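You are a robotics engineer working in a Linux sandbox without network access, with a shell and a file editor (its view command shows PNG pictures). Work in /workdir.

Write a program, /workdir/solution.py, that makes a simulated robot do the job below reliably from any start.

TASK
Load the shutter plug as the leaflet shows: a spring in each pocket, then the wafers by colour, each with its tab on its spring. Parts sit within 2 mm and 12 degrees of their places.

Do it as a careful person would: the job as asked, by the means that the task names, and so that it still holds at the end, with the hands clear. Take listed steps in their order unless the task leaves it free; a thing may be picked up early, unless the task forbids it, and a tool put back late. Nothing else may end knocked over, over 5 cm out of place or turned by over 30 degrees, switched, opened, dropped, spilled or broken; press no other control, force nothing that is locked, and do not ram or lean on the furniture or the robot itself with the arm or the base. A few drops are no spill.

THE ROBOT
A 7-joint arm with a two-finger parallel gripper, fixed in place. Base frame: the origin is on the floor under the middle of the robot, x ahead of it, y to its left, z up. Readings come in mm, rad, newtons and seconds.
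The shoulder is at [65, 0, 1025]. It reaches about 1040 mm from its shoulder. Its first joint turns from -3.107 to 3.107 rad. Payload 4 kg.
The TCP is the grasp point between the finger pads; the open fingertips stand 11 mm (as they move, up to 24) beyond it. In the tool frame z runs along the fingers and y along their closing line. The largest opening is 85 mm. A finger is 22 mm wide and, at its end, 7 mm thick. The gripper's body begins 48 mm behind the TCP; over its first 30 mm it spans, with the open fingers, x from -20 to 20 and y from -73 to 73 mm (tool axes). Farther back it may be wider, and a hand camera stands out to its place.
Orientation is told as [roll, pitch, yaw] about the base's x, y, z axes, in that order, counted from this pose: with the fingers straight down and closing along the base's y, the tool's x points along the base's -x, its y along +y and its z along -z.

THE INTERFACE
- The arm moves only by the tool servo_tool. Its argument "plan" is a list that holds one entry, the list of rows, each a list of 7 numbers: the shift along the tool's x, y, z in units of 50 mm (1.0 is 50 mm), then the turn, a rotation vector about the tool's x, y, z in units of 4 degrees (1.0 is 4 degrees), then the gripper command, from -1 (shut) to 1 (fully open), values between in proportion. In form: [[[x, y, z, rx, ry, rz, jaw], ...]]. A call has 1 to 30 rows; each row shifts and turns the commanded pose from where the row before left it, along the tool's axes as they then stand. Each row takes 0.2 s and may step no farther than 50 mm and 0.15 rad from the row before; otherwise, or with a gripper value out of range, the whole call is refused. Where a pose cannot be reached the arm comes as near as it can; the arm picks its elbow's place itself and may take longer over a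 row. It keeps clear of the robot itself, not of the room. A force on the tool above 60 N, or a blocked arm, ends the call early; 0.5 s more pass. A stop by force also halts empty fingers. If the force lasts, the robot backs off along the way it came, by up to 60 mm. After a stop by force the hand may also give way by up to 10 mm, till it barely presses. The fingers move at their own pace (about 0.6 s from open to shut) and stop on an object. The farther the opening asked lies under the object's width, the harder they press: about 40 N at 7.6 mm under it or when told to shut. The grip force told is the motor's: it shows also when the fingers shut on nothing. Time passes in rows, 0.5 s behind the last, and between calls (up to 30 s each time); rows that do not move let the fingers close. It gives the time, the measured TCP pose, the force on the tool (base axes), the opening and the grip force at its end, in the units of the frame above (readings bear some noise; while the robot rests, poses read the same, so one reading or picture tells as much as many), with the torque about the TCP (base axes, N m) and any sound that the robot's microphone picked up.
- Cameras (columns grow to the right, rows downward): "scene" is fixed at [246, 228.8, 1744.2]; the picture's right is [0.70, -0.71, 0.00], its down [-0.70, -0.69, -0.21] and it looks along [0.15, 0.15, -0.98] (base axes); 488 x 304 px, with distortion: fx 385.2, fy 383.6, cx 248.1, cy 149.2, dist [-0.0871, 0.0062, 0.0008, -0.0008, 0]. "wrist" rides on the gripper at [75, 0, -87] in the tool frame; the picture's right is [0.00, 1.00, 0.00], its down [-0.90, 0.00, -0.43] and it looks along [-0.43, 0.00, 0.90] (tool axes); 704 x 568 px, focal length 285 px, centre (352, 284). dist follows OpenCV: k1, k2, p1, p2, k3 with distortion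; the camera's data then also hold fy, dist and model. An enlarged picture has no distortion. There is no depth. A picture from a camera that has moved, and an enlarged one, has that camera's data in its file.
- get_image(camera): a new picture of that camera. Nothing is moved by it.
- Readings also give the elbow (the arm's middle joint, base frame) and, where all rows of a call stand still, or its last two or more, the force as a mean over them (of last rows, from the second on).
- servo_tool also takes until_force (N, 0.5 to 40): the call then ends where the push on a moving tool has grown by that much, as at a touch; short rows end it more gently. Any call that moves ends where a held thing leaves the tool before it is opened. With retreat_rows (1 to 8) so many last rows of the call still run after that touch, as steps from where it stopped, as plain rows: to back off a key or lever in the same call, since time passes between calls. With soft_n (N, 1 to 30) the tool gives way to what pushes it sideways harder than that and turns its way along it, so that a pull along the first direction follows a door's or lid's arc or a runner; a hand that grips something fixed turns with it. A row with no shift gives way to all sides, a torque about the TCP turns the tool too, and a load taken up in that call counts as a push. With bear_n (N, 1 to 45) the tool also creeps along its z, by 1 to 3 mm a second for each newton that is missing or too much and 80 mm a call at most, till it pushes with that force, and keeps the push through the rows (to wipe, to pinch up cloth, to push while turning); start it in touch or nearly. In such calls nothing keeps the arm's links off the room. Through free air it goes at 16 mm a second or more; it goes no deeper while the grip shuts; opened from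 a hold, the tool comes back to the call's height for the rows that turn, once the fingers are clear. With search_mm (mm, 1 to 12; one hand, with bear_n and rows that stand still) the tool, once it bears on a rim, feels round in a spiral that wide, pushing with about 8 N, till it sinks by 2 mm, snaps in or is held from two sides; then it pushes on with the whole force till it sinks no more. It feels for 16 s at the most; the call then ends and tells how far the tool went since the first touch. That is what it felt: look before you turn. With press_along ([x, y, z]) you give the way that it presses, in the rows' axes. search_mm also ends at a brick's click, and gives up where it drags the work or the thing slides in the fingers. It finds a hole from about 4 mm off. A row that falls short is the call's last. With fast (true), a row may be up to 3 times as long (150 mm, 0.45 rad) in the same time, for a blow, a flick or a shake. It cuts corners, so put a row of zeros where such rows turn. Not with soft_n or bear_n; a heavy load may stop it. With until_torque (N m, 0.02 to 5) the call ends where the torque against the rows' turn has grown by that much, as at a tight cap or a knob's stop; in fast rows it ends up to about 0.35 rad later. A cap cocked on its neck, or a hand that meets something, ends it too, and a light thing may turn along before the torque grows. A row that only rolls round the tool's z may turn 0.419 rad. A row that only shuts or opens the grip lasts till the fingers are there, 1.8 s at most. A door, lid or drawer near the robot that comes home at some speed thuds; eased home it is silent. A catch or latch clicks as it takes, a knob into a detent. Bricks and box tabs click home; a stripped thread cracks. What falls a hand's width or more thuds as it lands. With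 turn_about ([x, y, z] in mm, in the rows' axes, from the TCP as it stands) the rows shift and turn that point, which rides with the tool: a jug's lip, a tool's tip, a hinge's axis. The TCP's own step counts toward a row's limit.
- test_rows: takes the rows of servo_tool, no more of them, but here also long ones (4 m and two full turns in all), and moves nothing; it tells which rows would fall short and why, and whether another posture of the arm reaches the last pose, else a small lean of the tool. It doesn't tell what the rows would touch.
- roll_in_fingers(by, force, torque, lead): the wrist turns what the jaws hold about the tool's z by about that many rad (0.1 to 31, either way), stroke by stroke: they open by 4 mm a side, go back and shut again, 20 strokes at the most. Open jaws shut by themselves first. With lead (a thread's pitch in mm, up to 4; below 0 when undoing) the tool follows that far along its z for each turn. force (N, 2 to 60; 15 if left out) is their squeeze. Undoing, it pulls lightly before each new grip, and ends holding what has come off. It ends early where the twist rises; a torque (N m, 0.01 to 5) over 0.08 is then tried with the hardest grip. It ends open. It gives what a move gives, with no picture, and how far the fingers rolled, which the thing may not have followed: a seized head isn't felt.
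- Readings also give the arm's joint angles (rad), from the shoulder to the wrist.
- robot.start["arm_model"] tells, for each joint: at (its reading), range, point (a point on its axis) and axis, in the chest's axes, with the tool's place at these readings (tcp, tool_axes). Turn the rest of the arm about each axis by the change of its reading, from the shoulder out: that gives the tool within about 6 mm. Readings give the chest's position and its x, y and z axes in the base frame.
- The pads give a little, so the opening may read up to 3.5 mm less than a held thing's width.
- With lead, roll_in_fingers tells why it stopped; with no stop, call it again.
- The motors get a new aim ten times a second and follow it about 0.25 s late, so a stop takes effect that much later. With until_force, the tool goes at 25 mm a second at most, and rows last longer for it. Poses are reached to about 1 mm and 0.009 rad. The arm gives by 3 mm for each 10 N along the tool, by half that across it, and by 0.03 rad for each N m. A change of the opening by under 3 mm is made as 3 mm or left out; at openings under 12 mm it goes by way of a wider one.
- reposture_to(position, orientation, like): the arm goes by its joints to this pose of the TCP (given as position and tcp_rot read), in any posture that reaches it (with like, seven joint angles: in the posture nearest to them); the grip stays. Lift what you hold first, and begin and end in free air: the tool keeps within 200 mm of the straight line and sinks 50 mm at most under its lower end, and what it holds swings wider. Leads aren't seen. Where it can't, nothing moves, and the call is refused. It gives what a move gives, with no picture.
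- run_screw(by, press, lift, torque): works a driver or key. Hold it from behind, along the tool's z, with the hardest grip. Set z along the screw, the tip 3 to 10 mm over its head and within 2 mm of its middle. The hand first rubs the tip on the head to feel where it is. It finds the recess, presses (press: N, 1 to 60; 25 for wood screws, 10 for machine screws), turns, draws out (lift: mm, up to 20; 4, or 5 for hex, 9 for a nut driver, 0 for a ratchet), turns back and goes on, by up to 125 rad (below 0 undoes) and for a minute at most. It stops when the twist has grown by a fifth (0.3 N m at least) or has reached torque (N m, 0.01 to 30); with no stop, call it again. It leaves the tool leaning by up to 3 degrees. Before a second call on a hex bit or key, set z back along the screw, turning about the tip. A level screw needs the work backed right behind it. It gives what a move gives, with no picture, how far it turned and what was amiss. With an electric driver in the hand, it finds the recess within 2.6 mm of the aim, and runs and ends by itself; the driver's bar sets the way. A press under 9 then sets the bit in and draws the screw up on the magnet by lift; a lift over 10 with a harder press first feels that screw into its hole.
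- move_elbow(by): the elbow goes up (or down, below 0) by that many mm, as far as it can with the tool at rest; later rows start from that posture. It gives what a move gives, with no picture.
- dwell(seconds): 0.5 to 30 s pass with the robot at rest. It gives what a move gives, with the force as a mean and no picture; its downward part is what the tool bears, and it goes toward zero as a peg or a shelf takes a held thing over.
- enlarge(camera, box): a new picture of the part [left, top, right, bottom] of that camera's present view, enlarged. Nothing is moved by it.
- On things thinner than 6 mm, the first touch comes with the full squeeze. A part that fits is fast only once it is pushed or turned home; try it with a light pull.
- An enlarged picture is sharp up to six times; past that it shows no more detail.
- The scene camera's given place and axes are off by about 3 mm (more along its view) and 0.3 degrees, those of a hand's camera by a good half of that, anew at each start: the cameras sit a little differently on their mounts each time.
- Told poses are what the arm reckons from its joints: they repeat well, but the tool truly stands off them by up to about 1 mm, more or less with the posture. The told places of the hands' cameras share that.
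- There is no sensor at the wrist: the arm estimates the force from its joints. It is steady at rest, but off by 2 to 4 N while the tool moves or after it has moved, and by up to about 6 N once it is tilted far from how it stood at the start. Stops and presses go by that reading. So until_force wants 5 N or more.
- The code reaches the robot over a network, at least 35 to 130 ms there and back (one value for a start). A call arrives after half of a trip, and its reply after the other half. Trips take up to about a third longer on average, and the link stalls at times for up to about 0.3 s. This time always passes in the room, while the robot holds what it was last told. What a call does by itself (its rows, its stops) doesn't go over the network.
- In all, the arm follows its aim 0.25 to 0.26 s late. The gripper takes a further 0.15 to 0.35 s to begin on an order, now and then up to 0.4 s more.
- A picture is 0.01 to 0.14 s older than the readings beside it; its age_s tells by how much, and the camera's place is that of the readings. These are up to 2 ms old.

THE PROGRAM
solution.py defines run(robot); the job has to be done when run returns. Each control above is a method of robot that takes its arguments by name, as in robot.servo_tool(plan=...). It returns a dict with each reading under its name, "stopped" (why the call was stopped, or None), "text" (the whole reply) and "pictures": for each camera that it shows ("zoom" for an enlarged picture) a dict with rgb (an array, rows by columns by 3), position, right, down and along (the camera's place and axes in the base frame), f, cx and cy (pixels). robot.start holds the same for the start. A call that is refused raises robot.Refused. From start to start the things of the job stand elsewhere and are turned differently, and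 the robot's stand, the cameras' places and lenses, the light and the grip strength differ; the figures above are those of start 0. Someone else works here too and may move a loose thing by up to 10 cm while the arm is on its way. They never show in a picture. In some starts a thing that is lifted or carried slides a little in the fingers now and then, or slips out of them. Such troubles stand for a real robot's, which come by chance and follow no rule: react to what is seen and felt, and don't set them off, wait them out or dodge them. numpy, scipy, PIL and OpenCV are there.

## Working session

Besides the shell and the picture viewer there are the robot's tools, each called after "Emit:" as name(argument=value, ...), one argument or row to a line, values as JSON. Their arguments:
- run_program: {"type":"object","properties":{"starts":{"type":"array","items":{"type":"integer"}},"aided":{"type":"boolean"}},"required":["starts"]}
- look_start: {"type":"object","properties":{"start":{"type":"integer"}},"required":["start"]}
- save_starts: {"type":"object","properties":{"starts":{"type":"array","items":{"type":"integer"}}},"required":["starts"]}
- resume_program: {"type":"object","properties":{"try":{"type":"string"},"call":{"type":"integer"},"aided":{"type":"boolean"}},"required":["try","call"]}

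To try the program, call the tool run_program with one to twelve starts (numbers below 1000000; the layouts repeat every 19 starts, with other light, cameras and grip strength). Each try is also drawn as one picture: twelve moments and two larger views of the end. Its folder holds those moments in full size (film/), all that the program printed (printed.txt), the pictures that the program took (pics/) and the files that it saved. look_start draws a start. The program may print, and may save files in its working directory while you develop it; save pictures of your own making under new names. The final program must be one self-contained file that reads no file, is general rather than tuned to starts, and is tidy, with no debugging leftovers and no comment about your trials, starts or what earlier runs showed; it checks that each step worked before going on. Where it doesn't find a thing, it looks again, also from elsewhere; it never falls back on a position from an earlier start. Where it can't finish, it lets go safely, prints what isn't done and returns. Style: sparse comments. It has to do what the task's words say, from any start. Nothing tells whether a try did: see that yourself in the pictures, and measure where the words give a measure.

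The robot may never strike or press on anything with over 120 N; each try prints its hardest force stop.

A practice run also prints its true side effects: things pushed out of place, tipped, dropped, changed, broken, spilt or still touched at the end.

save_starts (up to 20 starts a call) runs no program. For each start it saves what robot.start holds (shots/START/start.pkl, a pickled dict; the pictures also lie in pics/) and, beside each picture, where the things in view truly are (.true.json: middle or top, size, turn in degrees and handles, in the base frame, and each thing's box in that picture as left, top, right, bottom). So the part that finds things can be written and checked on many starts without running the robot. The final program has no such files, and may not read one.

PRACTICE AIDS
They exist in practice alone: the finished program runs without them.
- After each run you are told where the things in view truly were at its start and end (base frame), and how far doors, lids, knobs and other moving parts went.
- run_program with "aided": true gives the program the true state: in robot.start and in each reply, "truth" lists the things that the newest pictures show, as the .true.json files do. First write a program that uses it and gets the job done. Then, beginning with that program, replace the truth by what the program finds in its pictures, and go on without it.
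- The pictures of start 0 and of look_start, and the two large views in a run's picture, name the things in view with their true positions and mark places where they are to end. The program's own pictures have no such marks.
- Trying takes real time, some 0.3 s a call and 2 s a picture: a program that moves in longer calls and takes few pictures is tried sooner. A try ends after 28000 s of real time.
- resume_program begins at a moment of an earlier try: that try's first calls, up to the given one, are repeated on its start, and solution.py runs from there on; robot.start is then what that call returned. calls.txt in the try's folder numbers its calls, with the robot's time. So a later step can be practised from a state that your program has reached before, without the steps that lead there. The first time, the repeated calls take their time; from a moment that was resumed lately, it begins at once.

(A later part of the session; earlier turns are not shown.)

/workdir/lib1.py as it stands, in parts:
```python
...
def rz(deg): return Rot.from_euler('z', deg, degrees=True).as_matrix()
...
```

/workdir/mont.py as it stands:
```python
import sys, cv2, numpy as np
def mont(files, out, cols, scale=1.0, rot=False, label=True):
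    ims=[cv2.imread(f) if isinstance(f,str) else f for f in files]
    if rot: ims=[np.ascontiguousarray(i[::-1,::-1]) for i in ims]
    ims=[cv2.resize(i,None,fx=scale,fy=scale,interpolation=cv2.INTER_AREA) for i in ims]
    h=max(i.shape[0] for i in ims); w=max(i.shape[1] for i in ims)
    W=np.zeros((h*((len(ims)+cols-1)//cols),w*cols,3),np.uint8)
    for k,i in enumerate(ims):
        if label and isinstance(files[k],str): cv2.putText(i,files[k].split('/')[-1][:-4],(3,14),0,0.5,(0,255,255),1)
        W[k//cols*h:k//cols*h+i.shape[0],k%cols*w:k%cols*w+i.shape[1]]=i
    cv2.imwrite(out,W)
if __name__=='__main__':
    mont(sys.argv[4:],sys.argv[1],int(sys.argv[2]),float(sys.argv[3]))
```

```bash
cd /workdir; ls runs | tail -4; cat runs/016_start2/log.txt | cut -c1-200; grep -h spring runs/016_start8/log.txt | cut -c1-150
```

```text
015_start1
016_start10
016_start2
016_start8
t: 5.5
position: [380.1, 300.3, 1019.4]
tcp_rot: [0.0, 0.002, -1.569]
contact_force: [-1.0, 0.1, -1.2]
wrist_torque: [0.06, -0.24, 0.02]
finger_gap: 85.1
grasp_force: 0.0
joint angles: [0.738, 0.335, -0.016, 1.536, 0.003, 1.271, 0.819]
elbow: [166.2, 88.9, 1422.0]
chest position: [-0.1, 0.1, 1025.2]
chest axes: [[1.0, 0.0, 0.0], [0.0, 1.0, 0.0], [0.0, 0.0, 1.0]]
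home 7.7 [419.7, 340.1, 1021.0] [0.004, -0.004, -2.356] [48. 27.  8. 76. -3. 77.  5.] None
spring 0 {'name': 'wafer spring', 'centre': [273.0, 561.0, 746.0], 'size': [4.0, 4.0, 11.0], 'yaw': -167.0, 'tilt': 0, 'foot_top_z': [740.0, 751.0]}
spring 1 {'name': 'wafer spring', 'centre': [409.0, 619.0, 746.0], 'size': [4.0, 4.0, 11.0], 'yaw': -115.0, 'tilt': 0, 'foot_top_z': [740.0, 751.0]}
spring 2 {'name': 'wafer spring', 'centre': [423.0, 559.0, 746.0], 'size': [4.0, 4.0, 11.0], 'yaw': -174.0, 'tilt': 0, 'foot_top_z': [740.0, 751.0]}
spring 3 {'name': 'wafer spring', 'centre': [257.0, 573.0, 746.0], 'size': [4.0, 4.0, 11.0], 'yaw': 16.0, 'tilt': 0, 'foot_top_z': [740.0, 751.0]}
spring 4 {'name': 'wafer spring', 'centre': [332.0, 518.0, 746.0], 'size': [4.0, 4.0, 11.0], 'yaw': -1.0, 'tilt': 0, 'foot_top_z': [740.0, 751.0]}
spring 5 {'name': 'wafer spring', 'centre': [346.0, 486.0, 746.0], 'size': [4.0, 4.0, 11.0], 'yaw': 57.0, 'tilt': 0, 'foot_top_z': [740.0, 751.0]}
wafer 0 {'name': 'brass wafer', 'centre': [631.0, 400.0, 763.0], 'size': [2.0, 14.0, 22.0], 'yaw': -68.0, 'tilt': 0, 'foot_top_z': [752.0, 774.0]}
w 75.0 [624.0, 397.1, 803.8] [0.0, -0.005, -2.759] [ 38.  67.  12.  38. -11.  76.  -9.] None
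wafer 2 {'name': 'steel wafer', 'centre': [652.0, 348.0, 763.0], 'size': [2.0, 14.0, 22.0], 'yaw': -68.0, 'tilt': 0, 'foot_top_z': [752.0, 774.0]}
w 76.7 [645.3, 345.0, 804.1] [0.0, -0.005, -2.759] [ 34.  65.  11.  43. -10.  74.  -4.] None
wafer 4 {'name': 'copper wafer', 'centre': [673.0, 296.0, 763.0], 'size': [2.0, 14.0, 22.0], 'yaw': -68.0, 'tilt': 0, 'foot_top_z': [752.0, 774.0]}
w 78.4 [666.4, 293.0, 804.8] [0.0, -0.005, -2.759] [ 29.  63.  11.  45. -10.  72.   1.] None
wafer 1 {'name': 'brass wafer', 'centre': [642.0, 374.0, 763.0], 'size': [2.0, 14.0, 22.0], 'yaw': -68.0, 'tilt': 0, 'foot_top_z': [752.0, 774.0]}
w 86.7 [648.4, 376.0, 804.2] [0.0, 0.0, 0.382] [ 28.  70. -20.  33.  19.  79. 163.] None
wafer 3 {'name': 'steel wafer', 'centre': [662.0, 322.0, 763.0], 'size': [2.0, 14.0, 22.0], 'yaw': -68.0, 'tilt': 0, 'foot_top_z': [752.0, 774.0]}
w 88.3 [668.8, 324.1, 804.5] [0.0, 0.0, 0.382] [ 23.  68. -20.  38.  19.  77. 167.] None
wafer 5 {'name': 'copper wafer', 'centre': [683.0, 270.0, 763.0], 'size': [2.0, 14.0, 22.0], 'yaw': -68.0, 'tilt': 0, 'foot_top_z': [752.0, 774.0]}
w 90.0 [689.7, 272.1, 804.0] [0.0, 0.0, 0.382] [ 17.  67. -21.  39.  20.  76. 171.] None
44.468541860580444
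spring 0 {'name': 'wafer spring', 'centre': [271.0, 677.0, 746.0], 'size': [4.0, 4.0, 11.0], 'yaw': 120.0, 'tilt': 0, 'foot_top_z': [740.0, 751.0]}
spring 1 {'name': 'wafer spring', 'centre': [419.0, 627.0, 746.0], 'size': [4.0, 4.0, 11.0], 'yaw': 29.0, 'tilt': 0, 'foot_top_z': [740.0, 751.0]}
spring 2 {'name': 'wafer spring', 'centre': [316.0, 547.0, 746.0], 'size': [4.0, 4.0, 11.0], 'yaw': -65.0, 'tilt': 0, 'foot_top_z': [740.0, 751.0]}
spring 3 {'name': 'wafer spring', 'centre': [385.0, 432.0, 746.0], 'size': [4.0, 4.0, 11.0], 'yaw': -179.0, 'tilt': 0, 'foot_top_z': [740.0, 751.0]}
```

Emit:
run_program(
  starts=[11,12,13,14,15,16,17,18],
  aided=true,
)

```text
start 11: the program ran to its end; ended at 88 s after 68 calls; force stops 0; side effects: none; picture: runs/017_start11/film.png
truly, at the start (base frame, mm): copper wafer middle [522.0, 134.0, 763.0], turned -18.0 degrees; spring holder middle [283.0, 488.0, 750.0], turned -45.0 degrees
truly, at the end (base frame, mm): copper wafer middle [522.0, 134.0, 763.0], turned -18.0 degrees; wafer spring middle [245.0, 485.0, 746.0], turned 81.0 degrees; brass wafer middle [415.0, 168.0, 763.0], turned -18.0 degrees; wafer spring middle [269.0, 457.0, 746.0], turned -172.0 degrees; steel wafer middle [468.0, 151.0, 763.0], turned -18.0 degrees; steel wafer middle [442.0, 160.0, 763.0], turned -18.0 degrees; wafer spring middle [345.0, 406.0, 746.0], turned -172.0 degrees; copper wafer middle [495.0, 143.0, 763.0], turned -18.0 degrees; brass wafer middle [388.0, 177.0, 763.0], turned -18.0 degrees; wafer holder middle [455.0, 154.0, 749.0], turned -18.0 degrees; shutter plug middle [424.0, 389.0, 776.0], turned -45.0 degrees; spring holder middle [283.0, 488.0, 750.0], turned -45.0 degrees; leaflet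 middle [565.0, 588.0, 873.0], turned -53.0 degrees

start 12: the program ran to its end; ended at 86 s after 70 calls; force stops 0; side effects: none; picture: runs/017_start12/film.png
truly, at the start (base frame, mm): spring holder middle [389.0, 453.0, 750.0], turned -45.0 degrees; shutter plug middle [530.0, 354.0, 776.0], turned -45.0 degrees
truly, at the end (base frame, mm): copper wafer middle [669.0, 127.0, 763.0], turned -28.0 degrees; brass wafer middle [570.0, 180.0, 763.0], turned -28.0 degrees; steel wafer middle [620.0, 154.0, 763.0], turned -28.0 degrees; steel wafer middle [595.0, 167.0, 763.0], turned -28.0 degrees; copper wafer middle [644.0, 140.0, 763.0], turned -28.0 degrees; brass wafer middle [546.0, 193.0, 763.0], turned -28.0 degrees; wafer holder middle [607.0, 159.0, 749.0], turned -28.0 degrees; shutter plug middle [530.0, 354.0, 776.0], turned -45.0 degrees; leaflet middle [602.0, 571.0, 873.0], turned -47.0 degrees; spring holder middle [389.0, 453.0, 750.0], turned -45.0 degrees

start 13: the program ran to its end; ended at 87 s after 70 calls; force stops 0; side effects: none; picture: runs/017_start13/film.png
truly, at the start (base frame, mm): brass wafer middle [558.0, 290.0, 763.0], turned -76.0 degrees; steel wafer middle [572.0, 236.0, 763.0], turned -76.0 degrees; steel wafer middle [565.0, 263.0, 763.0], turned -76.0 degrees; copper wafer middle [578.0, 208.0, 763.0], turned -76.0 degrees; brass wafer middle [551.0, 317.0, 763.0], turned -76.0 degrees; spring holder middle [283.0, 488.0, 750.0], turned -45.0 degrees; shutter plug middle [424.0, 389.0, 776.0], turned -45.0 degrees; leaflet middle [611.0, 517.0, 873.0], turned -48.0 degrees
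truly, at the end (base frame, mm): copper wafer middle [585.0, 181.0, 763.0], turned -76.0 degrees; brass wafer middle [558.0, 290.0, 763.0], turned -76.0 degrees; steel wafer middle [572.0, 236.0, 763.0], turned -76.0 degrees; steel wafer middle [565.0, 263.0, 763.0], turned -76.0 degrees; copper wafer middle [578.0, 208.0, 763.0], turned -76.0 degrees; brass wafer middle [551.0, 317.0, 763.0], turned -76.0 degrees; wafer holder middle [567.0, 249.0, 749.0], turned -76.0 degrees; shutter plug middle [424.0, 389.0, 776.0], turned -45.0 degrees; leaflet middle [611.0, 517.0, 873.0], turned -48.0 degrees; spring holder middle [283.0, 488.0, 750.0], turned -45.0 degrees

start 14: the program ran to its end; ended at 85 s after 70 calls; force stops 0; side effects: none; picture: runs/017_start14/film.png
truly, at the start (base frame, mm): brass wafer middle [379.0, 256.0, 763.0], turned -29.0 degrees; spring holder middle [319.0, 456.0, 750.0], turned -45.0 degrees; shutter plug middle [460.0, 354.0, 776.0], turned -45.0 degrees; wafer holder middle [440.0, 221.0, 749.0], turned -29.0 degrees
truly, at the end (base frame, mm): copper wafer middle [502.0, 188.0, 763.0], turned -29.0 degrees; brass wafer middle [404.0, 243.0, 763.0], turned -29.0 degrees; wafer spring middle [344.0, 491.0, 746.0], turned -87.0 degrees; steel wafer middle [453.0, 215.0, 763.0], turned -29.0 degrees; wafer spring middle [397.0, 512.0, 746.0], turned 24.0 degrees; steel wafer middle [428.0, 229.0, 763.0], turned -29.0 degrees; wafer spring middle [370.0, 388.0, 746.0], turned 149.0 degrees; copper wafer middle [477.0, 202.0, 763.0], turned -29.0 degrees; wafer spring middle [344.0, 393.0, 746.0], turned -171.0 degrees; brass wafer middle [379.0, 256.0, 763.0], turned -29.0 degrees; wafer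 holder middle [440.0, 221.0, 749.0], turned -29.0 degrees; shutter plug middle [460.0, 354.0, 776.0], turned -45.0 degrees; spring holder middle [319.0, 456.0, 750.0], turned -45.0 degrees; leaflet middle [584.0, 556.0, 873.0], turned -43.0 degrees

start 15: the program ran to its end; ended at 94 s after 71 calls; force stops 0; side effects: none; picture: runs/017_start15/film.png
truly, at the start (base frame, mm): wafer spring middle [245.0, 435.0, 746.0], turned -101.0 degrees; wafer spring middle [227.0, 418.0, 746.0], turned -177.0 degrees; brass wafer middle [374.0, 202.0, 763.0], turned -31.0 degrees; wafer holder middle [433.0, 164.0, 749.0], turned -31.0 degrees; shutter plug middle [460.0, 354.0, 776.0], turned -45.0 degrees
truly, at the end (base frame, mm): copper wafer middle [494.0, 129.0, 763.0], turned -31.0 degrees; brass wafer middle [398.0, 187.0, 763.0], turned -31.0 degrees; wafer spring middle [337.0, 493.0, 746.0], turned 49.0 degrees; steel wafer middle [446.0, 158.0, 763.0], turned -31.0 degrees; wafer spring middle [309.0, 411.0, 746.0], turned 70.0 degrees; steel wafer middle [422.0, 173.0, 763.0], turned -31.0 degrees; wafer spring middle [301.0, 387.0, 746.0], turned -99.0 degrees; copper wafer middle [470.0, 144.0, 763.0], turned -31.0 degrees; wafer spring middle [339.0, 308.0, 746.0], turned 165.0 degrees; brass wafer middle [374.0, 202.0, 763.0], turned -31.0 degrees; wafer holder middle [433.0, 164.0, 749.0], turned -31.0 degrees; shutter plug middle [460.0, 354.0, 776.0], turned -45.0 degrees; leaflet middle [551.0, 513.0, 873.0], turned -48.0 degrees; spring holder middle [318.0, 453.0, 750.0], turned -45.0 degrees

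start 16: the program ran to its end; ended at 92 s after 70 calls; force stops 0; side effects: none; picture: runs/017_start16/film.png
truly, at the start (base frame, mm): wafer spring middle [291.0, 619.0, 746.0], turned 119.0 degrees; copper wafer middle [715.0, 322.0, 763.0], turned -43.0 degrees; wafer spring middle [268.0, 589.0, 746.0], turned 127.0 degrees; brass wafer middle [634.0, 398.0, 763.0], turned -43.0 degrees; steel wafer middle [674.0, 360.0, 763.0], turned -43.0 degrees; steel wafer middle [654.0, 379.0, 763.0], turned -43.0 degrees; copper wafer middle [695.0, 341.0, 763.0], turned -43.0 degrees; brass wafer middle [613.0, 417.0, 763.0], turned -43.0 degrees; shutter plug middle [460.0, 424.0, 776.0], turned -45.0 degrees; spring holder middle [309.0, 372.0, 750.0], turned -41.0 degrees; wafer holder middle [663.0, 369.0, 749.0], turned -43.0 degrees; leaflet middle [543.0, 692.0, 873.0], turned -43.0 degrees
truly, at the end (base frame, mm): copper wafer middle [715.0, 322.0, 763.0], turned -43.0 degrees; brass wafer middle [634.0, 398.0, 763.0], turned -43.0 degrees; steel wafer middle [674.0, 360.0, 763.0], turned -43.0 degrees; steel wafer middle [654.0, 379.0, 763.0], turned -43.0 degrees; copper wafer middle [695.0, 341.0, 763.0], turned -43.0 degrees; brass wafer middle [613.0, 417.0, 763.0], turned -43.0 degrees; wafer holder middle [663.0, 369.0, 749.0], turned -43.0 degrees; shutter plug middle [460.0, 424.0, 776.0], turned -45.0 degrees; sealed carton middle [1054.0, 388.0, 837.0], turned -46.0 degrees; sealed carton middle [1050.0, 392.0, 772.0], turned -41.0 degrees; leaflet middle [543.0, 692.0, 873.0], turned -43.0 degrees; spring holder middle [309.0, 372.0, 750.0], turned -41.0 degrees

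start 17: the program ran to its end; ended at 88 s after 70 calls; force stops 0; side effects: none; picture: runs/017_start17/film.png
truly, at the start (base frame, mm): brass wafer middle [635.0, 313.0, 763.0], turned -26.0 degrees; steel wafer middle [660.0, 300.0, 763.0], turned -26.0 degrees; copper wafer middle [711.0, 276.0, 763.0], turned -26.0 degrees; brass wafer middle [610.0, 325.0, 763.0], turned -26.0 degrees; shutter plug middle [530.0, 424.0, 776.0], turned -45.0 degrees
truly, at the end (base frame, mm): copper wafer middle [736.0, 263.0, 763.0], turned -26.0 degrees; brass wafer middle [635.0, 313.0, 763.0], turned -26.0 degrees; steel wafer middle [685.0, 288.0, 763.0], turned -26.0 degrees; steel wafer middle [660.0, 300.0, 763.0], turned -26.0 degrees; copper wafer middle [711.0, 276.0, 763.0], turned -26.0 degrees; brass wafer middle [610.0, 325.0, 763.0], turned -26.0 degrees; wafer holder middle [672.0, 293.0, 749.0], turned -26.0 degrees; shutter plug middle [530.0, 424.0, 776.0], turned -45.0 degrees; sealed carton middle [1125.0, 388.0, 837.0], turned -46.0 degrees; sealed carton middle [1121.0, 392.0, 772.0], turned -41.0 degrees; leaflet middle [667.0, 680.0, 873.0], turned -55.0 degrees; spring holder middle [389.0, 523.0, 750.0], turned -45.0 degrees

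start 18: the program ran to its end; ended at 91 s after 71 calls; force stops 0; side effects: none; picture: runs/017_start18/film.png
truly, at the start (base frame, mm): brass wafer middle [470.0, 327.0, 763.0], turned -28.0 degrees; steel wafer middle [519.0, 301.0, 763.0], turned -28.0 degrees; steel wafer middle [495.0, 314.0, 763.0], turned -28.0 degrees; copper wafer middle [544.0, 287.0, 763.0], turned -28.0 degrees; brass wafer middle [445.0, 340.0, 763.0], turned -28.0 degrees; wafer holder middle [506.0, 306.0, 749.0], turned -28.0 degrees
truly, at the end (base frame, mm): copper wafer middle [569.0, 274.0, 763.0], turned -28.0 degrees; brass wafer middle [470.0, 327.0, 763.0], turned -28.0 degrees; steel wafer middle [519.0, 301.0, 763.0], turned -28.0 degrees; steel wafer middle [495.0, 314.0, 763.0], turned -28.0 degrees; wafer spring middle [402.0, 617.0, 746.0], turned 128.0 degrees; copper wafer middle [544.0, 287.0, 763.0], turned -28.0 degrees; wafer spring middle [343.0, 494.0, 746.0], turned -37.0 degrees; brass wafer middle [445.0, 340.0, 763.0], turned -28.0 degrees; wafer holder middle [506.0, 306.0, 749.0], turned -28.0 degrees; shutter plug middle [460.0, 495.0, 776.0], turned -45.0 degrees; leaflet middle [706.0, 607.0, 873.0], turned -58.0 degrees; spring holder middle [318.0, 594.0, 750.0], turned -45.0 degrees
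```

```bash
cd /workdir; cat > ld.py <<'EOF'
import pickle, glob, numpy as np, cv2, json
from mont import mont
def load(f): return pickle.load(open(f,'rb'))
def bgr(f): 
    p=load(f) if isinstance(f,str) else f
    return np.ascontiguousarray(p['rgb'][...,::-1])
def lab(im,t): im=im.copy(); cv2.putText(im,str(t),(3,16),0,0.55,(0,255,255),1); return im
def crop(im,w,h,s=1,du=0,dv=0):
    H,W=im.shape[:2]; return cv2.resize(im[H//2+dv-h//2:H//2+dv+h//2,W//2+du-w//2:W//2+du+w//2],None,fx=s,fy=s,interpolation=cv2.INTER_CUBIC)
def runs(*n): return sorted([d for k in n for d in glob.glob(f'/workdir/runs/{k:03d}_start*')],key=lambda d:int(d.split('start')[-1]))
EOF
python3 -c "
from ld import *
ims=[lab(crop(bgr(f),130,170,1.2),d.split('start')[-1]) for d in runs(16,17) for f in sorted(glob.glob(d+'/s?.pkl'))[:4]]
mont(ims,'/tmp/a.png',11)
ims=[lab(crop(bgr(f),200,250,1),d.split('start')[-1]) for d in runs(16,17)[:8] for f in sorted(glob.glob(d+'/w?.pkl'))]
mont(ims,'/tmp/b.png',8+4,0.8)
"
```

```text
(no output)
```

View /tmp/a.png

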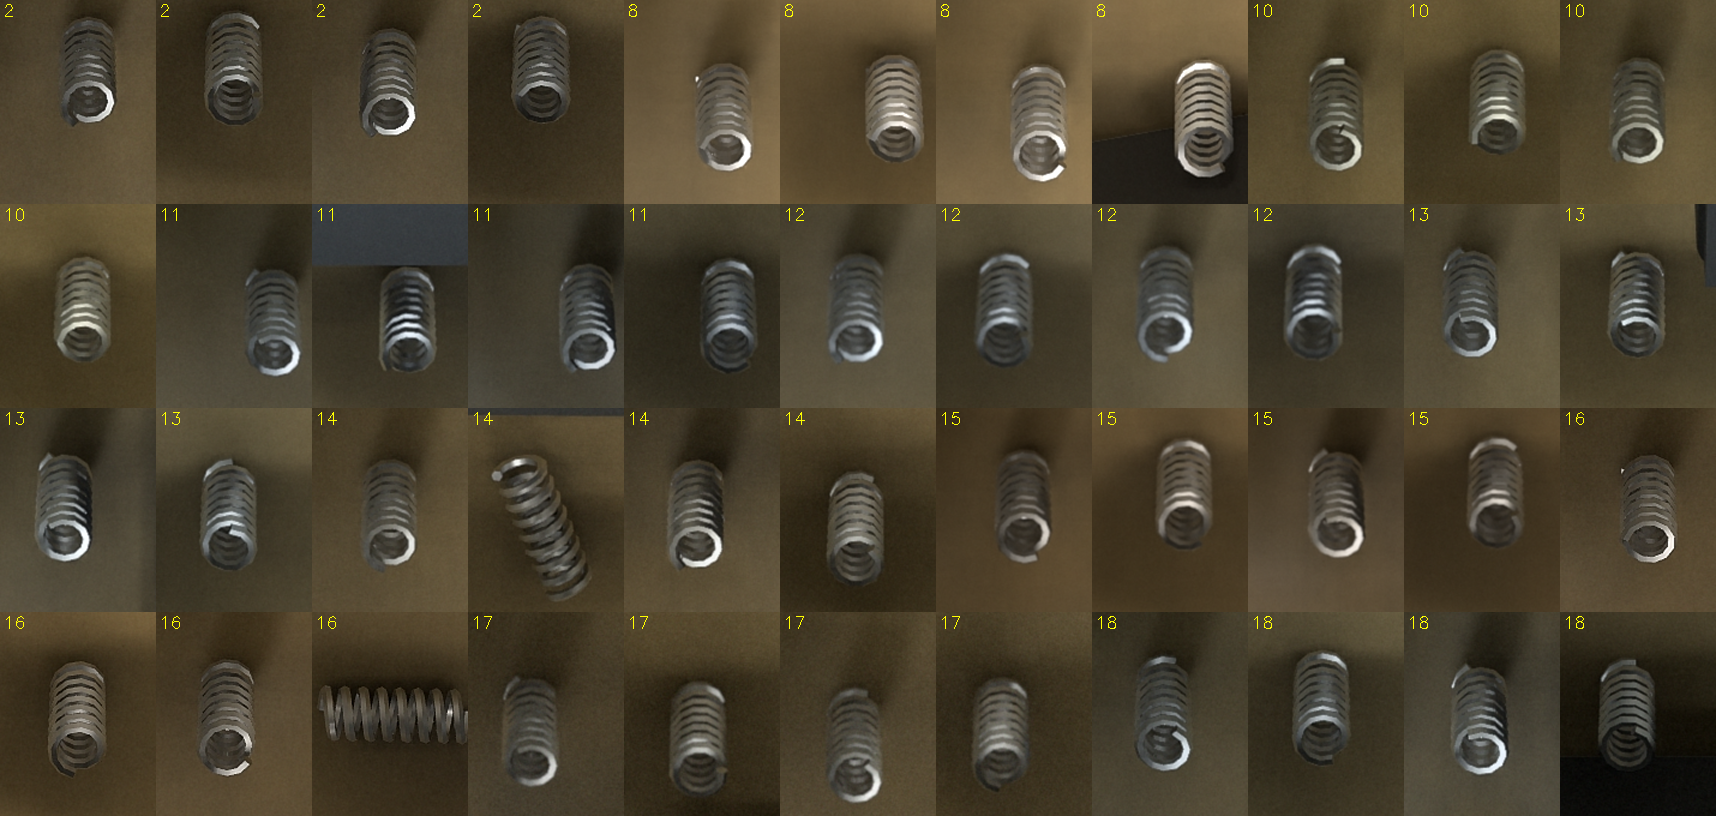

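View /tmp/b.png

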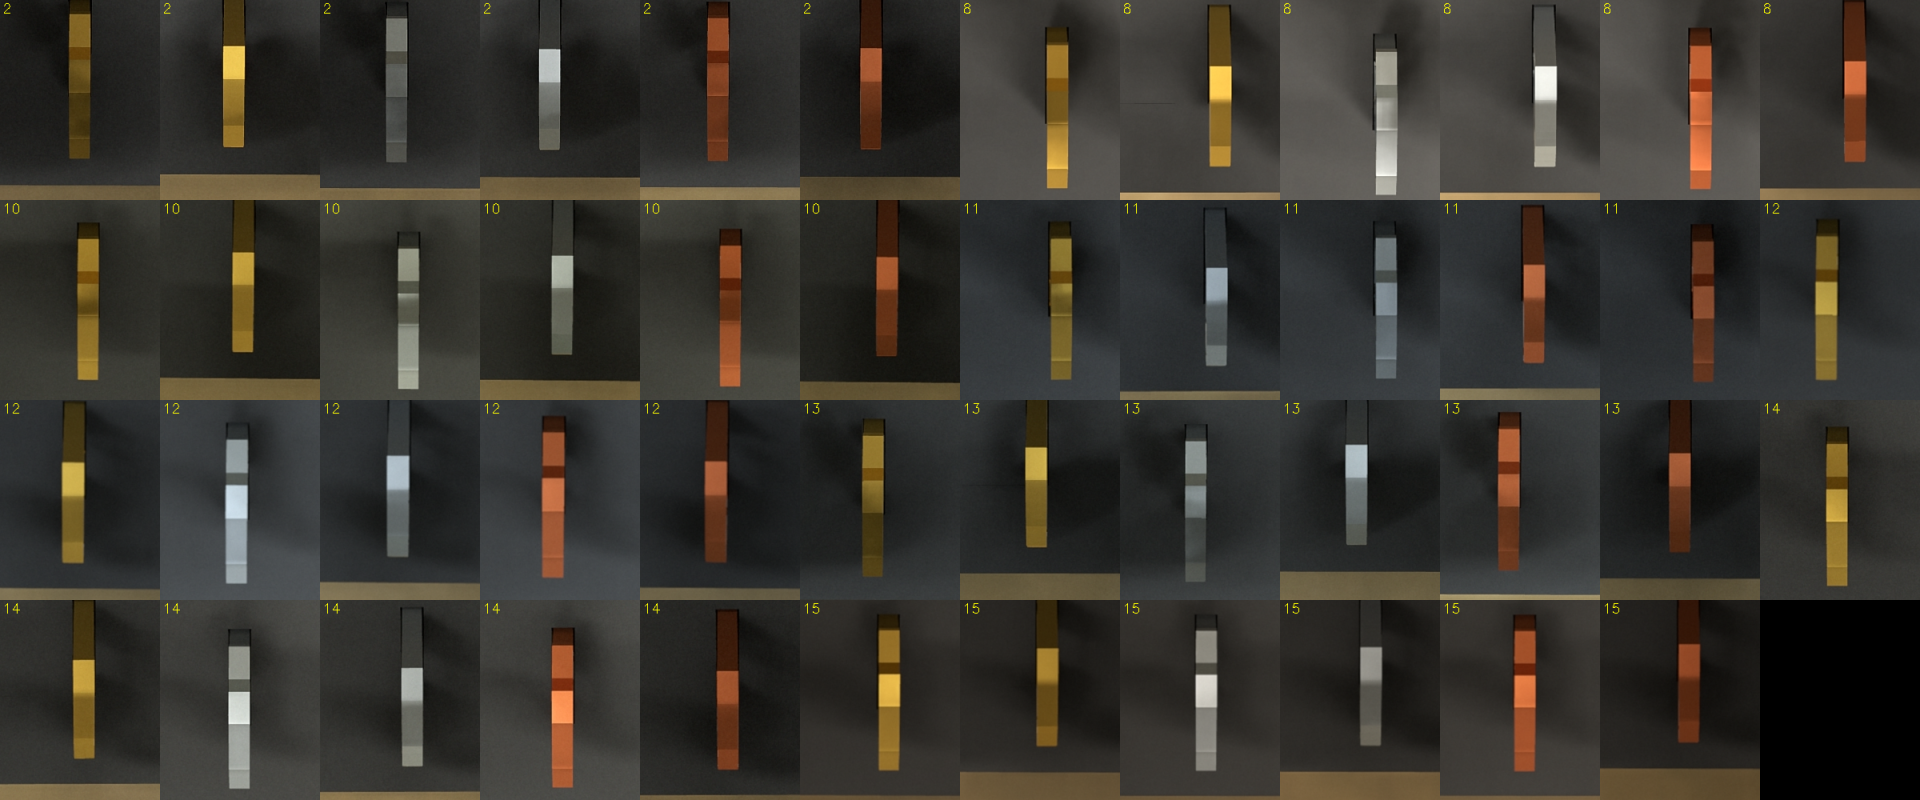

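```bash
cd /workdir; python3 -c "
from ld import *
from lib1 import rz
B=rz(-45)
for d in runs(16,17):
    th=json.load(open(d+'/truth.json')); pl=[t for t in th if t['name']=='shutter plug'][0]['centre']
    f=lambda t:tuple(((np.array(t['centre'])-[pl[0],pl[1],740])@B).round().astype(int).tolist())
    print(d[-7:],[f(t)+((t['tilt'],t['yaw']+45) if t['tilt'] else ()) for t in th if t['name']=='wafer spring'],[(t['name'][:1],f(t)[:2],t['yaw']+45) for t in th if t['name'] in('spring holder','leaflet')], {t['name'] for t in th}-{'wafer spring','spring holder','leaflet','shutter plug','wafer holder','brass wafer','steel wafer','copper wafer'})
print([t for t in json.load(open('runs/017_start16/truth.json')) if t['name']=='wafer spring'])
ims=[lab(bgr(f),f[-20:]) for f in sorted(glob.glob('runs/017_start16/t??.pkl'),key=lambda f:(f[-5],f[-6]))]
mont(ims,'/tmp/a.png',4,0.65)
"
```

```text
_start2 [(-228, -86, 6), (-173, 52, 6), (-121, 19, 6), (-248, -88, 6), (-156, -74, 6), (-124, -87, 6)] [('s', (-170, -30), 0.0), ('l', (92, 281), 21.0)] {'sealed carton'}
_start8 [(-312, -54, 6), (-172, 15, 6), (-188, -115, 6), (-58, -147, 6)] [('s', (-37, -164), 11.0), ('l', (-81, 211), -10.0)] set()
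start10 [(-242, -96, 6), (-203, -112, 6), (-138, -117, 6), (-69, -118, 6), (-65, -55, 6), (-176, 6, 6)] [('s', (-170, -30), 0.0), ('l', (-23, 167), -3.0)] {'sealed carton'}
start11 [(-253, 27, 6), (-194, -59, 6), (-158, -62, 6), (-68, -44, 6), (-66, 25, 6), (-146, 47, 6)] [('s', (-170, -30), 0.0), ('l', (-41, 240), -8.0)] {'sealed carton'}
start12 [(-315, -28, 6), (-260, -105, 6), (-222, -106, 6), (-146, -64, 6), (-124, -98, 6), (-176, 5, 6)] [('s', (-170, -30), 0.0), ('l', (-103, 204), -2.0)] {'sealed carton'}
start13 [(-240, -97, 6), (-240, -56, 6), (-213, -54, 6), (-138, -103, 6), (-98, -121, 6), (-92, -49, 6)] [('l', (42, 223), -3.0), ('s', (-170, -30), 0.0)] set()
start14 [(-266, -58, 6), (-221, -62, 2, 90, 21.0), (-110, -54, 6), (-179, 15, 6), (-156, 67, 6), (-88, -40, 6)] [('s', (-172, -28), 0.0), ('l', (-55, 231), 2.0)] {'sealed carton'}
start15 [(-209, -95, 6), (-210, -120, 6), (-147, -66, 6), (-136, -89, 6), (-53, -118, 6), (-185, 11, 6)] [('l', (-48, 177), -3.0), ('s', (-170, -30), 0.0)] set()
start16 [(-257, 18, 6), (-252, -19, 6), (-139, 25, 6), (-73, 23, 2, 90, -92.0), (-63, -121, 6), (-100, 33, 6)] [('s', (-70, -144), 4.0), ('l', (-131, 248), 2.0)] {'sealed carton'}
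start17 [(-199, 56, 6), (-238, 1, 6), (-173, 43, 6), (-100, 29, 6), (-150, -82, 6), (-38, -40, 6)] [('s', (-170, -30), 0.0), ('l', (-84, 278), -10.0)] {'sealed carton'}
start18 [(-256, 7, 6), (-269, -66, 6), (-173, -62, 6), (-172, -6, 6), (-127, 45, 6), (-82, -83, 6)] [('s', (-170, -30), 0.0), ('l', (95, 253), -13.0)] {'sealed carton'}
[{'name': 'wafer spring', 'centre': [291.0, 619.0, 746.0], 'size': [4.0, 4.0, 11.0], 'yaw': 119.0, 'tilt': 0, 'foot_top_z': [740.0, 751.0]}, {'name': 'wafer spring', 'centre': [268.0, 589.0, 746.0], 'size': [4.0, 4.0, 11.0], 'yaw': 127.0, 'tilt': 0, 'foot_top_z': [740.0, 751.0]}, {'name': 'wafer spring', 'centre': [380.0, 540.0, 746.0], 'size': [4.0, 4.0, 11.0], 'yaw': -70.0, 'tilt': 0, 'foot_top_z': [740.0, 751.0]}, {'name': 'wafer spring', 'centre': [425.0, 492.0, 742.0], 'size': [4.0, 4.0, 11.0], 'yaw': -137.0, 'tilt': 90, 'foot_top_z': [739.0, 744.0]}, {'name': 'wafer spring', 'centre': [330.0, 383.0, 746.0], 'size': [4.0, 4.0, 11.0], 'yaw': -168.0, 'tilt': 0, 'foot_top_z': [740.0, 751.0]}, {'name': 'wafer spring', 'centre': [413.0, 518.0, 746.0], 'size': [4.0, 4.0, 11.0], 'yaw': -102.0, 'tilt': 0, 'foot_top_z': [740.0, 751.0]}]
```

View /tmp/a.png

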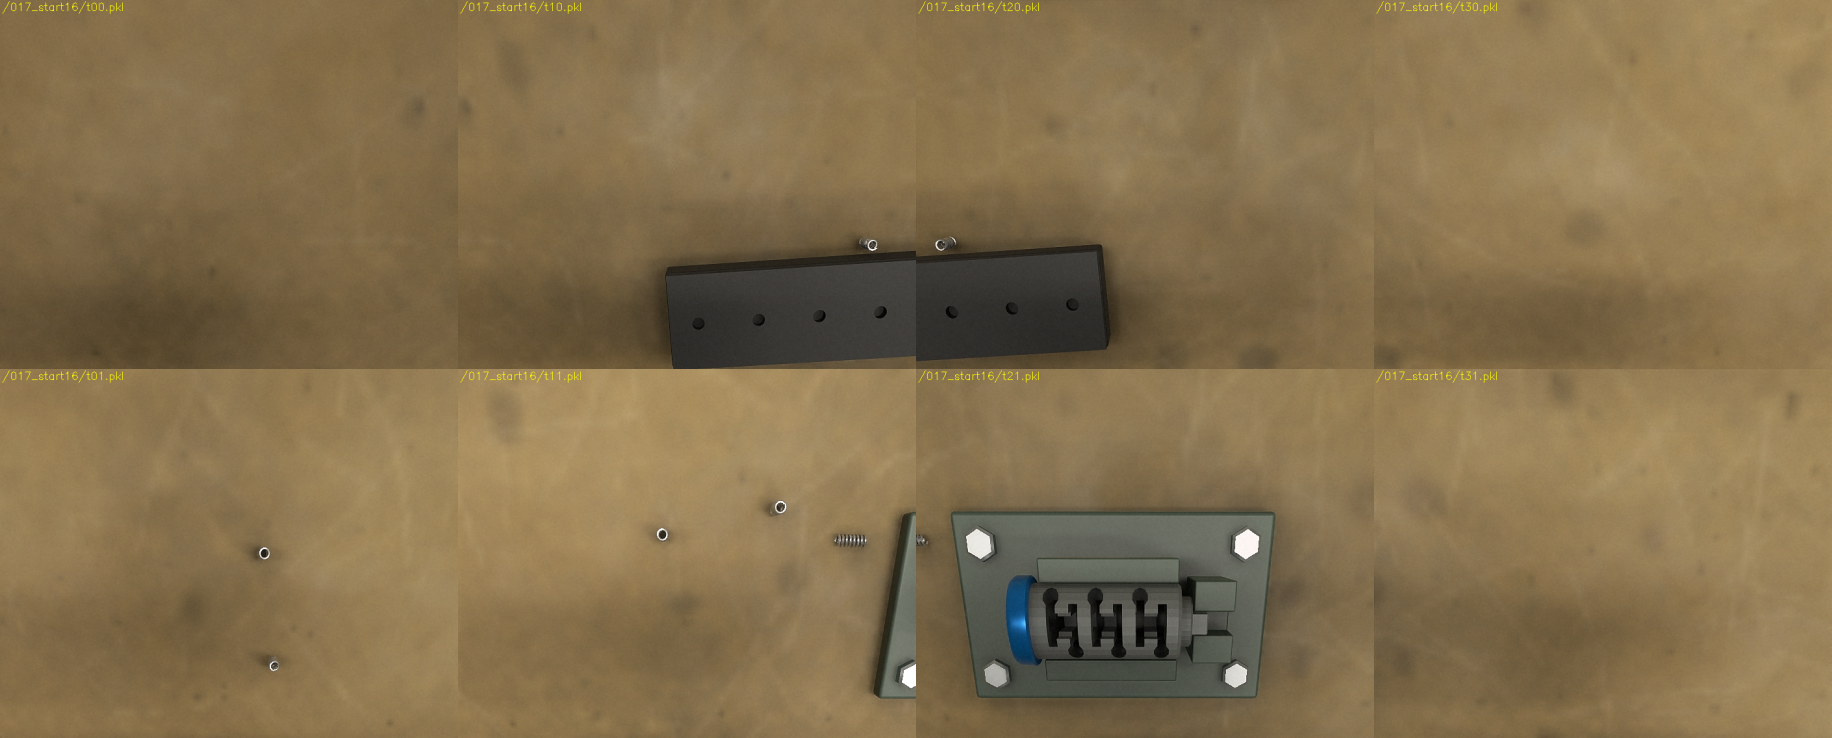

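```bash
cd /workdir; python3 -c "
from ld import *
R=runs(16,17)
ims=[lab(crop(bgr(d+'/fing.pkl'),480,560),d.split('start')[-1]) for d in R[:6]]+[lab(crop(bgr(d+'/p45_1.pkl'),480,560),d.split('start')[-1]) for d in R[5:11]]+[lab(crop(bgr(d+'/p135_1.pkl'),700,560,0.69),d.split('start')[-1]) for d in R[3:9]]
mont(ims,'/tmp/a.png',6,0.6)
"
```

```text
(no output)
```

View /tmp/a.png

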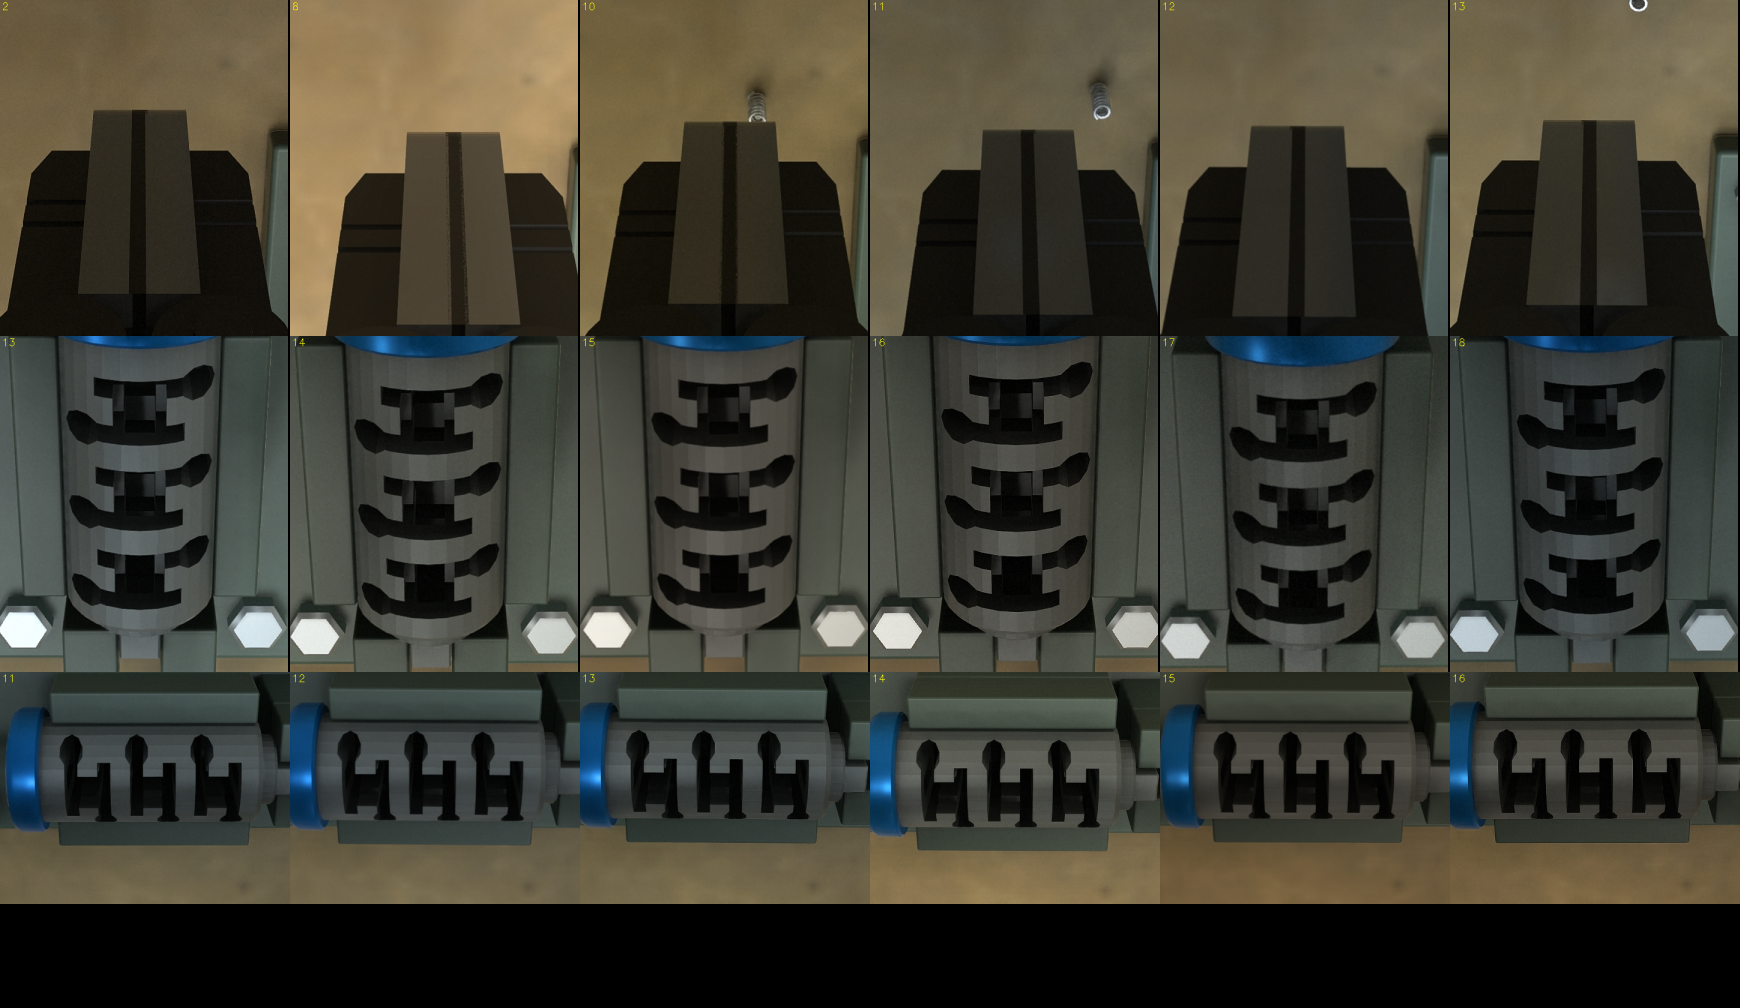

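```bash
cd /workdir; mkdir -p src; cat > src/a_head.py <<'EOF'
"""Loads the shutter plug: six springs into the pockets, then six wafers by colour."""
import cv2
import numpy as np
from scipy.ndimage import gaussian_filter1d, map_coordinates
from scipy.optimize import least_squares
from scipy.spatial.transform import Rotation as Rot

FLIP = np.diag([-1.0, 1.0, -1.0])
UP = np.array([0.0, 0.0, 1.0])
CAM_AT = np.array([75.1, 0.0, -87.9])
CAM_AXES = np.array([[0, 1, 0], [-0.9025, 0, -0.4307], [-0.4307, 0, 0.9025]]).T
TIP = 24.0


def rz(deg):
    return Rot.from_euler('z', deg, degrees=True).as_matrix()


def down(yaw, lean=0.0):
    return rz(yaw) @ FLIP @ Rot.from_euler('y', lean, degrees=True).as_matrix()


def wrap(deg):
    return (deg + 180) % 360 - 180


def unit(v):
    return v / np.linalg.norm(v, axis=-1, keepdims=True)


def blur(img, sigma):
    return cv2.GaussianBlur(img, (0, 0), sigma)


class View:
    """A picture with its camera's place."""

    def __init__(self, pic, at, axes):
        self.rgb = pic['rgb'].astype(np.float32)
        self.grey = self.rgb.mean(2)
        self.f = np.array([pic['f'], pic.get('fy', pic['f'])])
        self.c = np.array([pic['cx'], pic['cy']]) - 0.5
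        self.at, self.axes = np.asarray(at, float), axes

    def px(self, points):
        q = (np.asarray(points) - self.at) @ self.axes
        return self.c + self.f * q[..., :2] / np.maximum(q[..., 2:], 1e-3)

    def ray(self, uv):
        return self.axes @ np.append((np.asarray(uv) - self.c) / self.f, 1.0)

    def lift(self, point, z):
        """The point at height z on the line of sight through the given one."""
        return self.at + (point - self.at) * (z - self.at[2]) / (point[2] - self.at[2])

    def sample(self, points, img=None):
        uv = self.px(points).astype(np.float32)
        return cv2.remap(self.rgb if img is None else img, uv[..., 0], uv[..., 1], cv2.INTER_LINEAR,
                         borderMode=cv2.BORDER_REPLICATE)

    def inside(self, points, margin=0):
        uv = self.px(points)
        return ((uv >= margin) & (uv < np.array(self.grey.shape[::-1]) - 1 - margin)).all(-1)


def edge_offsets(img, uv, normal, span):
    """Where brightness rises most steeply along each normal, and how steeply."""
    t = np.arange(-span, span + 0.01, 0.5)
    line = uv[:, None] + normal[:, None] * t[None, :, None]
    side = normal[:, None, ::-1] * [-1, 1]
    profile = np.mean([map_coordinates(img, (line + k * side).T[::-1], order=1, mode='nearest').T
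                       for k in (-2, -1, 0, 1, 2)], axis=0)
    rise = gaussian_filter1d(profile, 2, axis=1, order=1, mode='nearest') * 2
    k, i = np.clip(rise.argmax(1), 1, len(t) - 2), np.arange(len(uv))
    a, b, c = rise[i, k - 1], rise[i, k], rise[i, k + 1]
    return t[k] + 0.5 * np.clip(0.5 * (a - c) / np.minimum(a - 2 * b + c, -1e-9), -1, 1), b


def fit_edges(view, model, x, reach, stiff=0.0):
    """Fits model(x) -> (edge points, steps toward their bright side); x[:3] is a shift.

    Returns x and the share of the points that lie on an edge.
    """
    img = np.log(view.grey + 12)

    def shown(x):
        points, steps = model(x)
        uv = view.px(points)
        return uv, unit(view.px(points + 0.02 * steps) - uv)

    x = np.array(x, float)
    if reach:
        gy, gx = (np.clip(g, -0.04, 0.04) for g in np.gradient(blur(img, 2.5)))
        uv, normal = shown(x)
        shifts = np.mgrid[-reach:reach + 1:3, -reach:reach + 1:3].reshape(2, -1).T
        u, v = np.clip(uv.round().astype(int) + shifts[:, None], 0, np.array(img.shape[::-1]) - 1).T
        best = shifts[(gx[v, u].T @ normal[:, 0] + gy[v, u].T @ normal[:, 1]).argmax()]
        depth = (model(x)[0].mean(0) - view.at) @ view.axes[:, 2]
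        x[:3] += view.axes[:, :2] @ (best / view.f) * depth
    start = x.copy()
    for span in (9, 5, 3):
        uv, normal = shown(x)
        off, rise = edge_offsets(img, uv, normal, span)
        seen = (rise > 0.015) & view.inside(model(x)[0], 3)
        if seen.sum() < 12:
            return x, 0.0
        goal = uv + normal * off[:, None]
        misfit = lambda x: ((view.px(model(x)[0]) - goal) * normal).sum(1)[seen]
        x = least_squares(lambda x: np.append(misfit(x), stiff * (x - start)), x, loss='cauchy', f_scale=0.7).x
    return x, float((abs(misfit(x)) < 1.2).sum() / len(seen))


def find_mount(pic):
    """The hand camera's true place in the tool frame, from the side faces of the shut fingers."""
    def model(x):
        rows = []
        for s in (-1, 1):
            rows += [(s * (7 + x[3]), z, -s, 0) for z in np.arange(-12, 9, 1.0)]
            rows += [(s * (0.95 + x[4]), z, s, 0) for z in np.arange(-12, 22, 1.0)]
            rows += [(s * y, -13.5, 0, 1) for y in np.arange(1.8, 6.4, 0.25)]
            rows += [(s * y, TIP, 0, 1) for y in np.arange(0.1, 6.4, 0.3)]
        rows = np.array(rows)
        return np.insert(rows[:, :2], 0, 11, axis=1) + x[:3], np.insert(rows[:, 2:], 0, 0, axis=1)

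    x, share = fit_edges(View(pic, CAM_AT, CAM_AXES), model, np.zeros(5), 90)
    return CAM_AT - x[:3], share, x


PITCH, PLUG_R, POCKET_Y, AXIS_HEIGHT = 6.5, 11.0, 7.8, 36.0


def side_of(slot):
    return 1 if slot % 2 == 0 else -1


def slot_edges():
    """Rims of the slots and pockets in the plug's frame: x from the blue end, y to the first pocket."""
    rows = []
    for slot in range(6):
        x, s = (slot - 2.5) * PITCH, side_of(slot)
        for y in np.arange(-5.5, 5.3, 0.5):
            rows.append((x - s * 1.3, s * y, -s, 0))
            if abs(y) > 3.9:
                rows.append((x + s * 1.3, s * y, s, 0))
        rows += [(x + d, -s * 6.05, 0, -s) for d in (-0.7, -0.35, 0, 0.35, 0.7)]
        for a in np.radians(np.arange(-130, 131, 10)):
            rows.append((x + 2.3 * np.sin(a), s * (POCKET_Y + 2.3 * np.cos(a)), np.sin(a), s * np.cos(a)))
    x, y, nx, ny = np.array(rows).T
    z = np.sqrt(PLUG_R ** 2 - y ** 2)
    return np.stack([x, y, z], 1), np.stack([nx, ny, -ny * y / z], 1)


def fit_plug(view, centre, yaw, reach):
    points, steps = slot_edges()
    facing = (unit(points * [0, 1, 1]) * unit((view.at - centre) @ rz(yaw))).sum(1) > 0.3
    points, steps = points[facing], steps[facing]
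    x, share = fit_edges(view, lambda x: (points @ rz(x[3]).T + x[:3], steps @ rz(x[3]).T), [*centre, yaw], reach)
    return x[:3], x[3], share
EOF
cat > t1.py <<'EOF'
exec(open('src/a_head.py').read())
from ld import *
import time
np.set_printoptions(suppress=True,linewidth=200,precision=2)
M={}
for d in runs(16,17):
    t=time.time(); m,sh,x=find_mount(load(d+'/fing.pkl')); M[d]=m
    pl=np.array([t for t in json.load(open(d+'/truth.json')) if t['name']=='shutter plug'][0]['centre']); out=[]
    for n in ('p45_0','p45_1','p135_0','p135_1'):
        p=load(f'{d}/{n}.pkl'); v=View(p,p['tcp']+p['R']@m,p['R']@CAM_AXES)
        c,yaw,s=fit_plug(v,pl,-45,60); out.append(f'{(c-pl)@rz(-45)} {yaw+45:.1f} {s:.2f}')
    print(d[-2:],x,round(sh,2),'|',' | '.join(out))
pickle.dump(M,open('mounts.pkl','wb'))
EOF
python3 t1.py
```

```text
t2 [-0.2  -0.65  0.45 -0.13 -0.12] 0.66 | [-2.56  0.51  1.25] 0.0 0.98 | [-2.62  0.5   1.14] -0.0 0.97 | [0.01 2.97 1.36] -0.0 0.98 | [-0.    2.89  1.24] 0.1 0.96
t8 [-0.41  2.09 -4.63 -1.15 -0.16] 0.64 | [-0.23  0.07 -2.72] -0.0 0.95 | [-0.13 -0.02 -2.79] -0.0 0.95 | [-0.18  0.62 -2.86] 0.0 0.97 | [-0.24  0.53 -2.61] 0.0 0.96
10 [-1.13  0.24 -0.93 -0.13 -0.18] 0.57 | [-0.33 -0.24 -1.78] 0.2 0.93 | [-0.43 -0.14 -1.66] 0.3 0.91 | [ 0.25 -0.26 -1.86] 0.1 0.96 | [ 0.29 -0.07 -1.65] 0.1 0.92
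11 [-1.94  1.66 -1.53 -0.09 -0.16] 0.59 | [-0.69  0.74 -2.51] -0.0 0.95 | [-0.58  0.74 -2.25] -0.0 0.93 | [-0.46  1.   -2.4 ] -0.0 0.94 | [-0.39  0.86 -2.49] -0.0 0.91
12 [-2.62 -0.72  0.5   0.03 -0.14] 0.64 | [-3.04  0.1   1.6 ] -0.1 0.82 | [-3.02  0.05  2.01] -0.1 0.84 | [0.01 3.16 2.12] -0.2 0.88 | [0.   3.23 2.06] -0.3 0.84
13 [-2.72 -0.53  2.16  0.29 -0.13] 0.63 | [-2.97 -0.31  1.4 ] -0.1 0.97 | [-3.2  -0.27  1.38] -0.2 0.98 | [-0.26  2.66  1.51] -0.1 0.98 | [-0.66  2.57  1.52] -0.1 0.93
14 [  5.98  -0.25 -15.24  -1.27  -0.35] 0.56 | [ 0.16  0.03 -4.13] 0.4 0.23 | [-0.26 -0.17 -4.2 ] 0.3 0.19 | [-0.16 -0.69 -3.71] -0.3 0.21 | [ 0.05 -0.4  -3.94] 0.1 0.20
15 [-1.1   0.3   0.58 -0.   -0.16] 0.56 | [-1.18 -0.44 -1.82] -0.0 0.93 | [-1.06 -0.53 -1.89] -0.0 0.92 | [-0.34  0.61 -1.33] 0.0 0.91 | [-0.21  0.29 -1.55] 0.0 0.87
16 [-1.73 -0.05 -0.65  0.3  -0.12] 0.66 | [-3.77 -0.43  1.45] 0.0 0.98 | [-3.68 -0.05  1.52] 0.0 0.95 | [-1.38  2.76  1.4 ] 0.1 0.98 | [-1.21  2.86  1.5 ] 0.1 0.95
17 [-18.4   -0.62  23.64   1.82   0.02] 0.7 | [-5.84  1.6  -2.11] 1.4 0.24 | [ 3.71 -3.25  1.47] -0.4 0.24 | [0.36 9.44 5.55] 0.4 0.32 | [-1.8   3.53 -3.8 ] 0.6 0.27
18 [-2.01 -0.48 -0.18  0.09 -0.14] 0.68 | [-2.44  0.01 -0.22] -0.0 0.97 | [-2.56 -0.08 -0.04] -0.0 0.97 | [-0.58  1.64  0.07] -0.0 0.95 | [-0.6   1.7  -0.07] -0.0 0.96
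```

```bash
cd /workdir; cat > t2.py <<'EOF'
exec(open('src/a_head.py').read())
from ld import *
ims=[]
for d in runs(16,17)[1:3]+runs(16,17)[9:10]:
    p=load(d+'/fing.pkl'); m,sh,x=find_mount(p); v=View(p,m,CAM_AXES)
    im=np.clip(bgr(p).astype(float)*2.2,0,255).astype(np.uint8)
    for s in(-1,1):
        for P in [(11,s*7,z) for z in range(-13,24,3)]+[(11,s*y,z) for y in range(0,8,2) for z in(-13.5,24)]:
            u,w=v.px(np.array(P,float)); cv2.circle(im,(int(round(u)),int(round(w))),1,(0,0,255),-1)
    ims.append(im[150:,200:560])
mont(ims,'/tmp/a.png',3,1.4)
EOF
python3 t2.py
```

```text
(no output)
```

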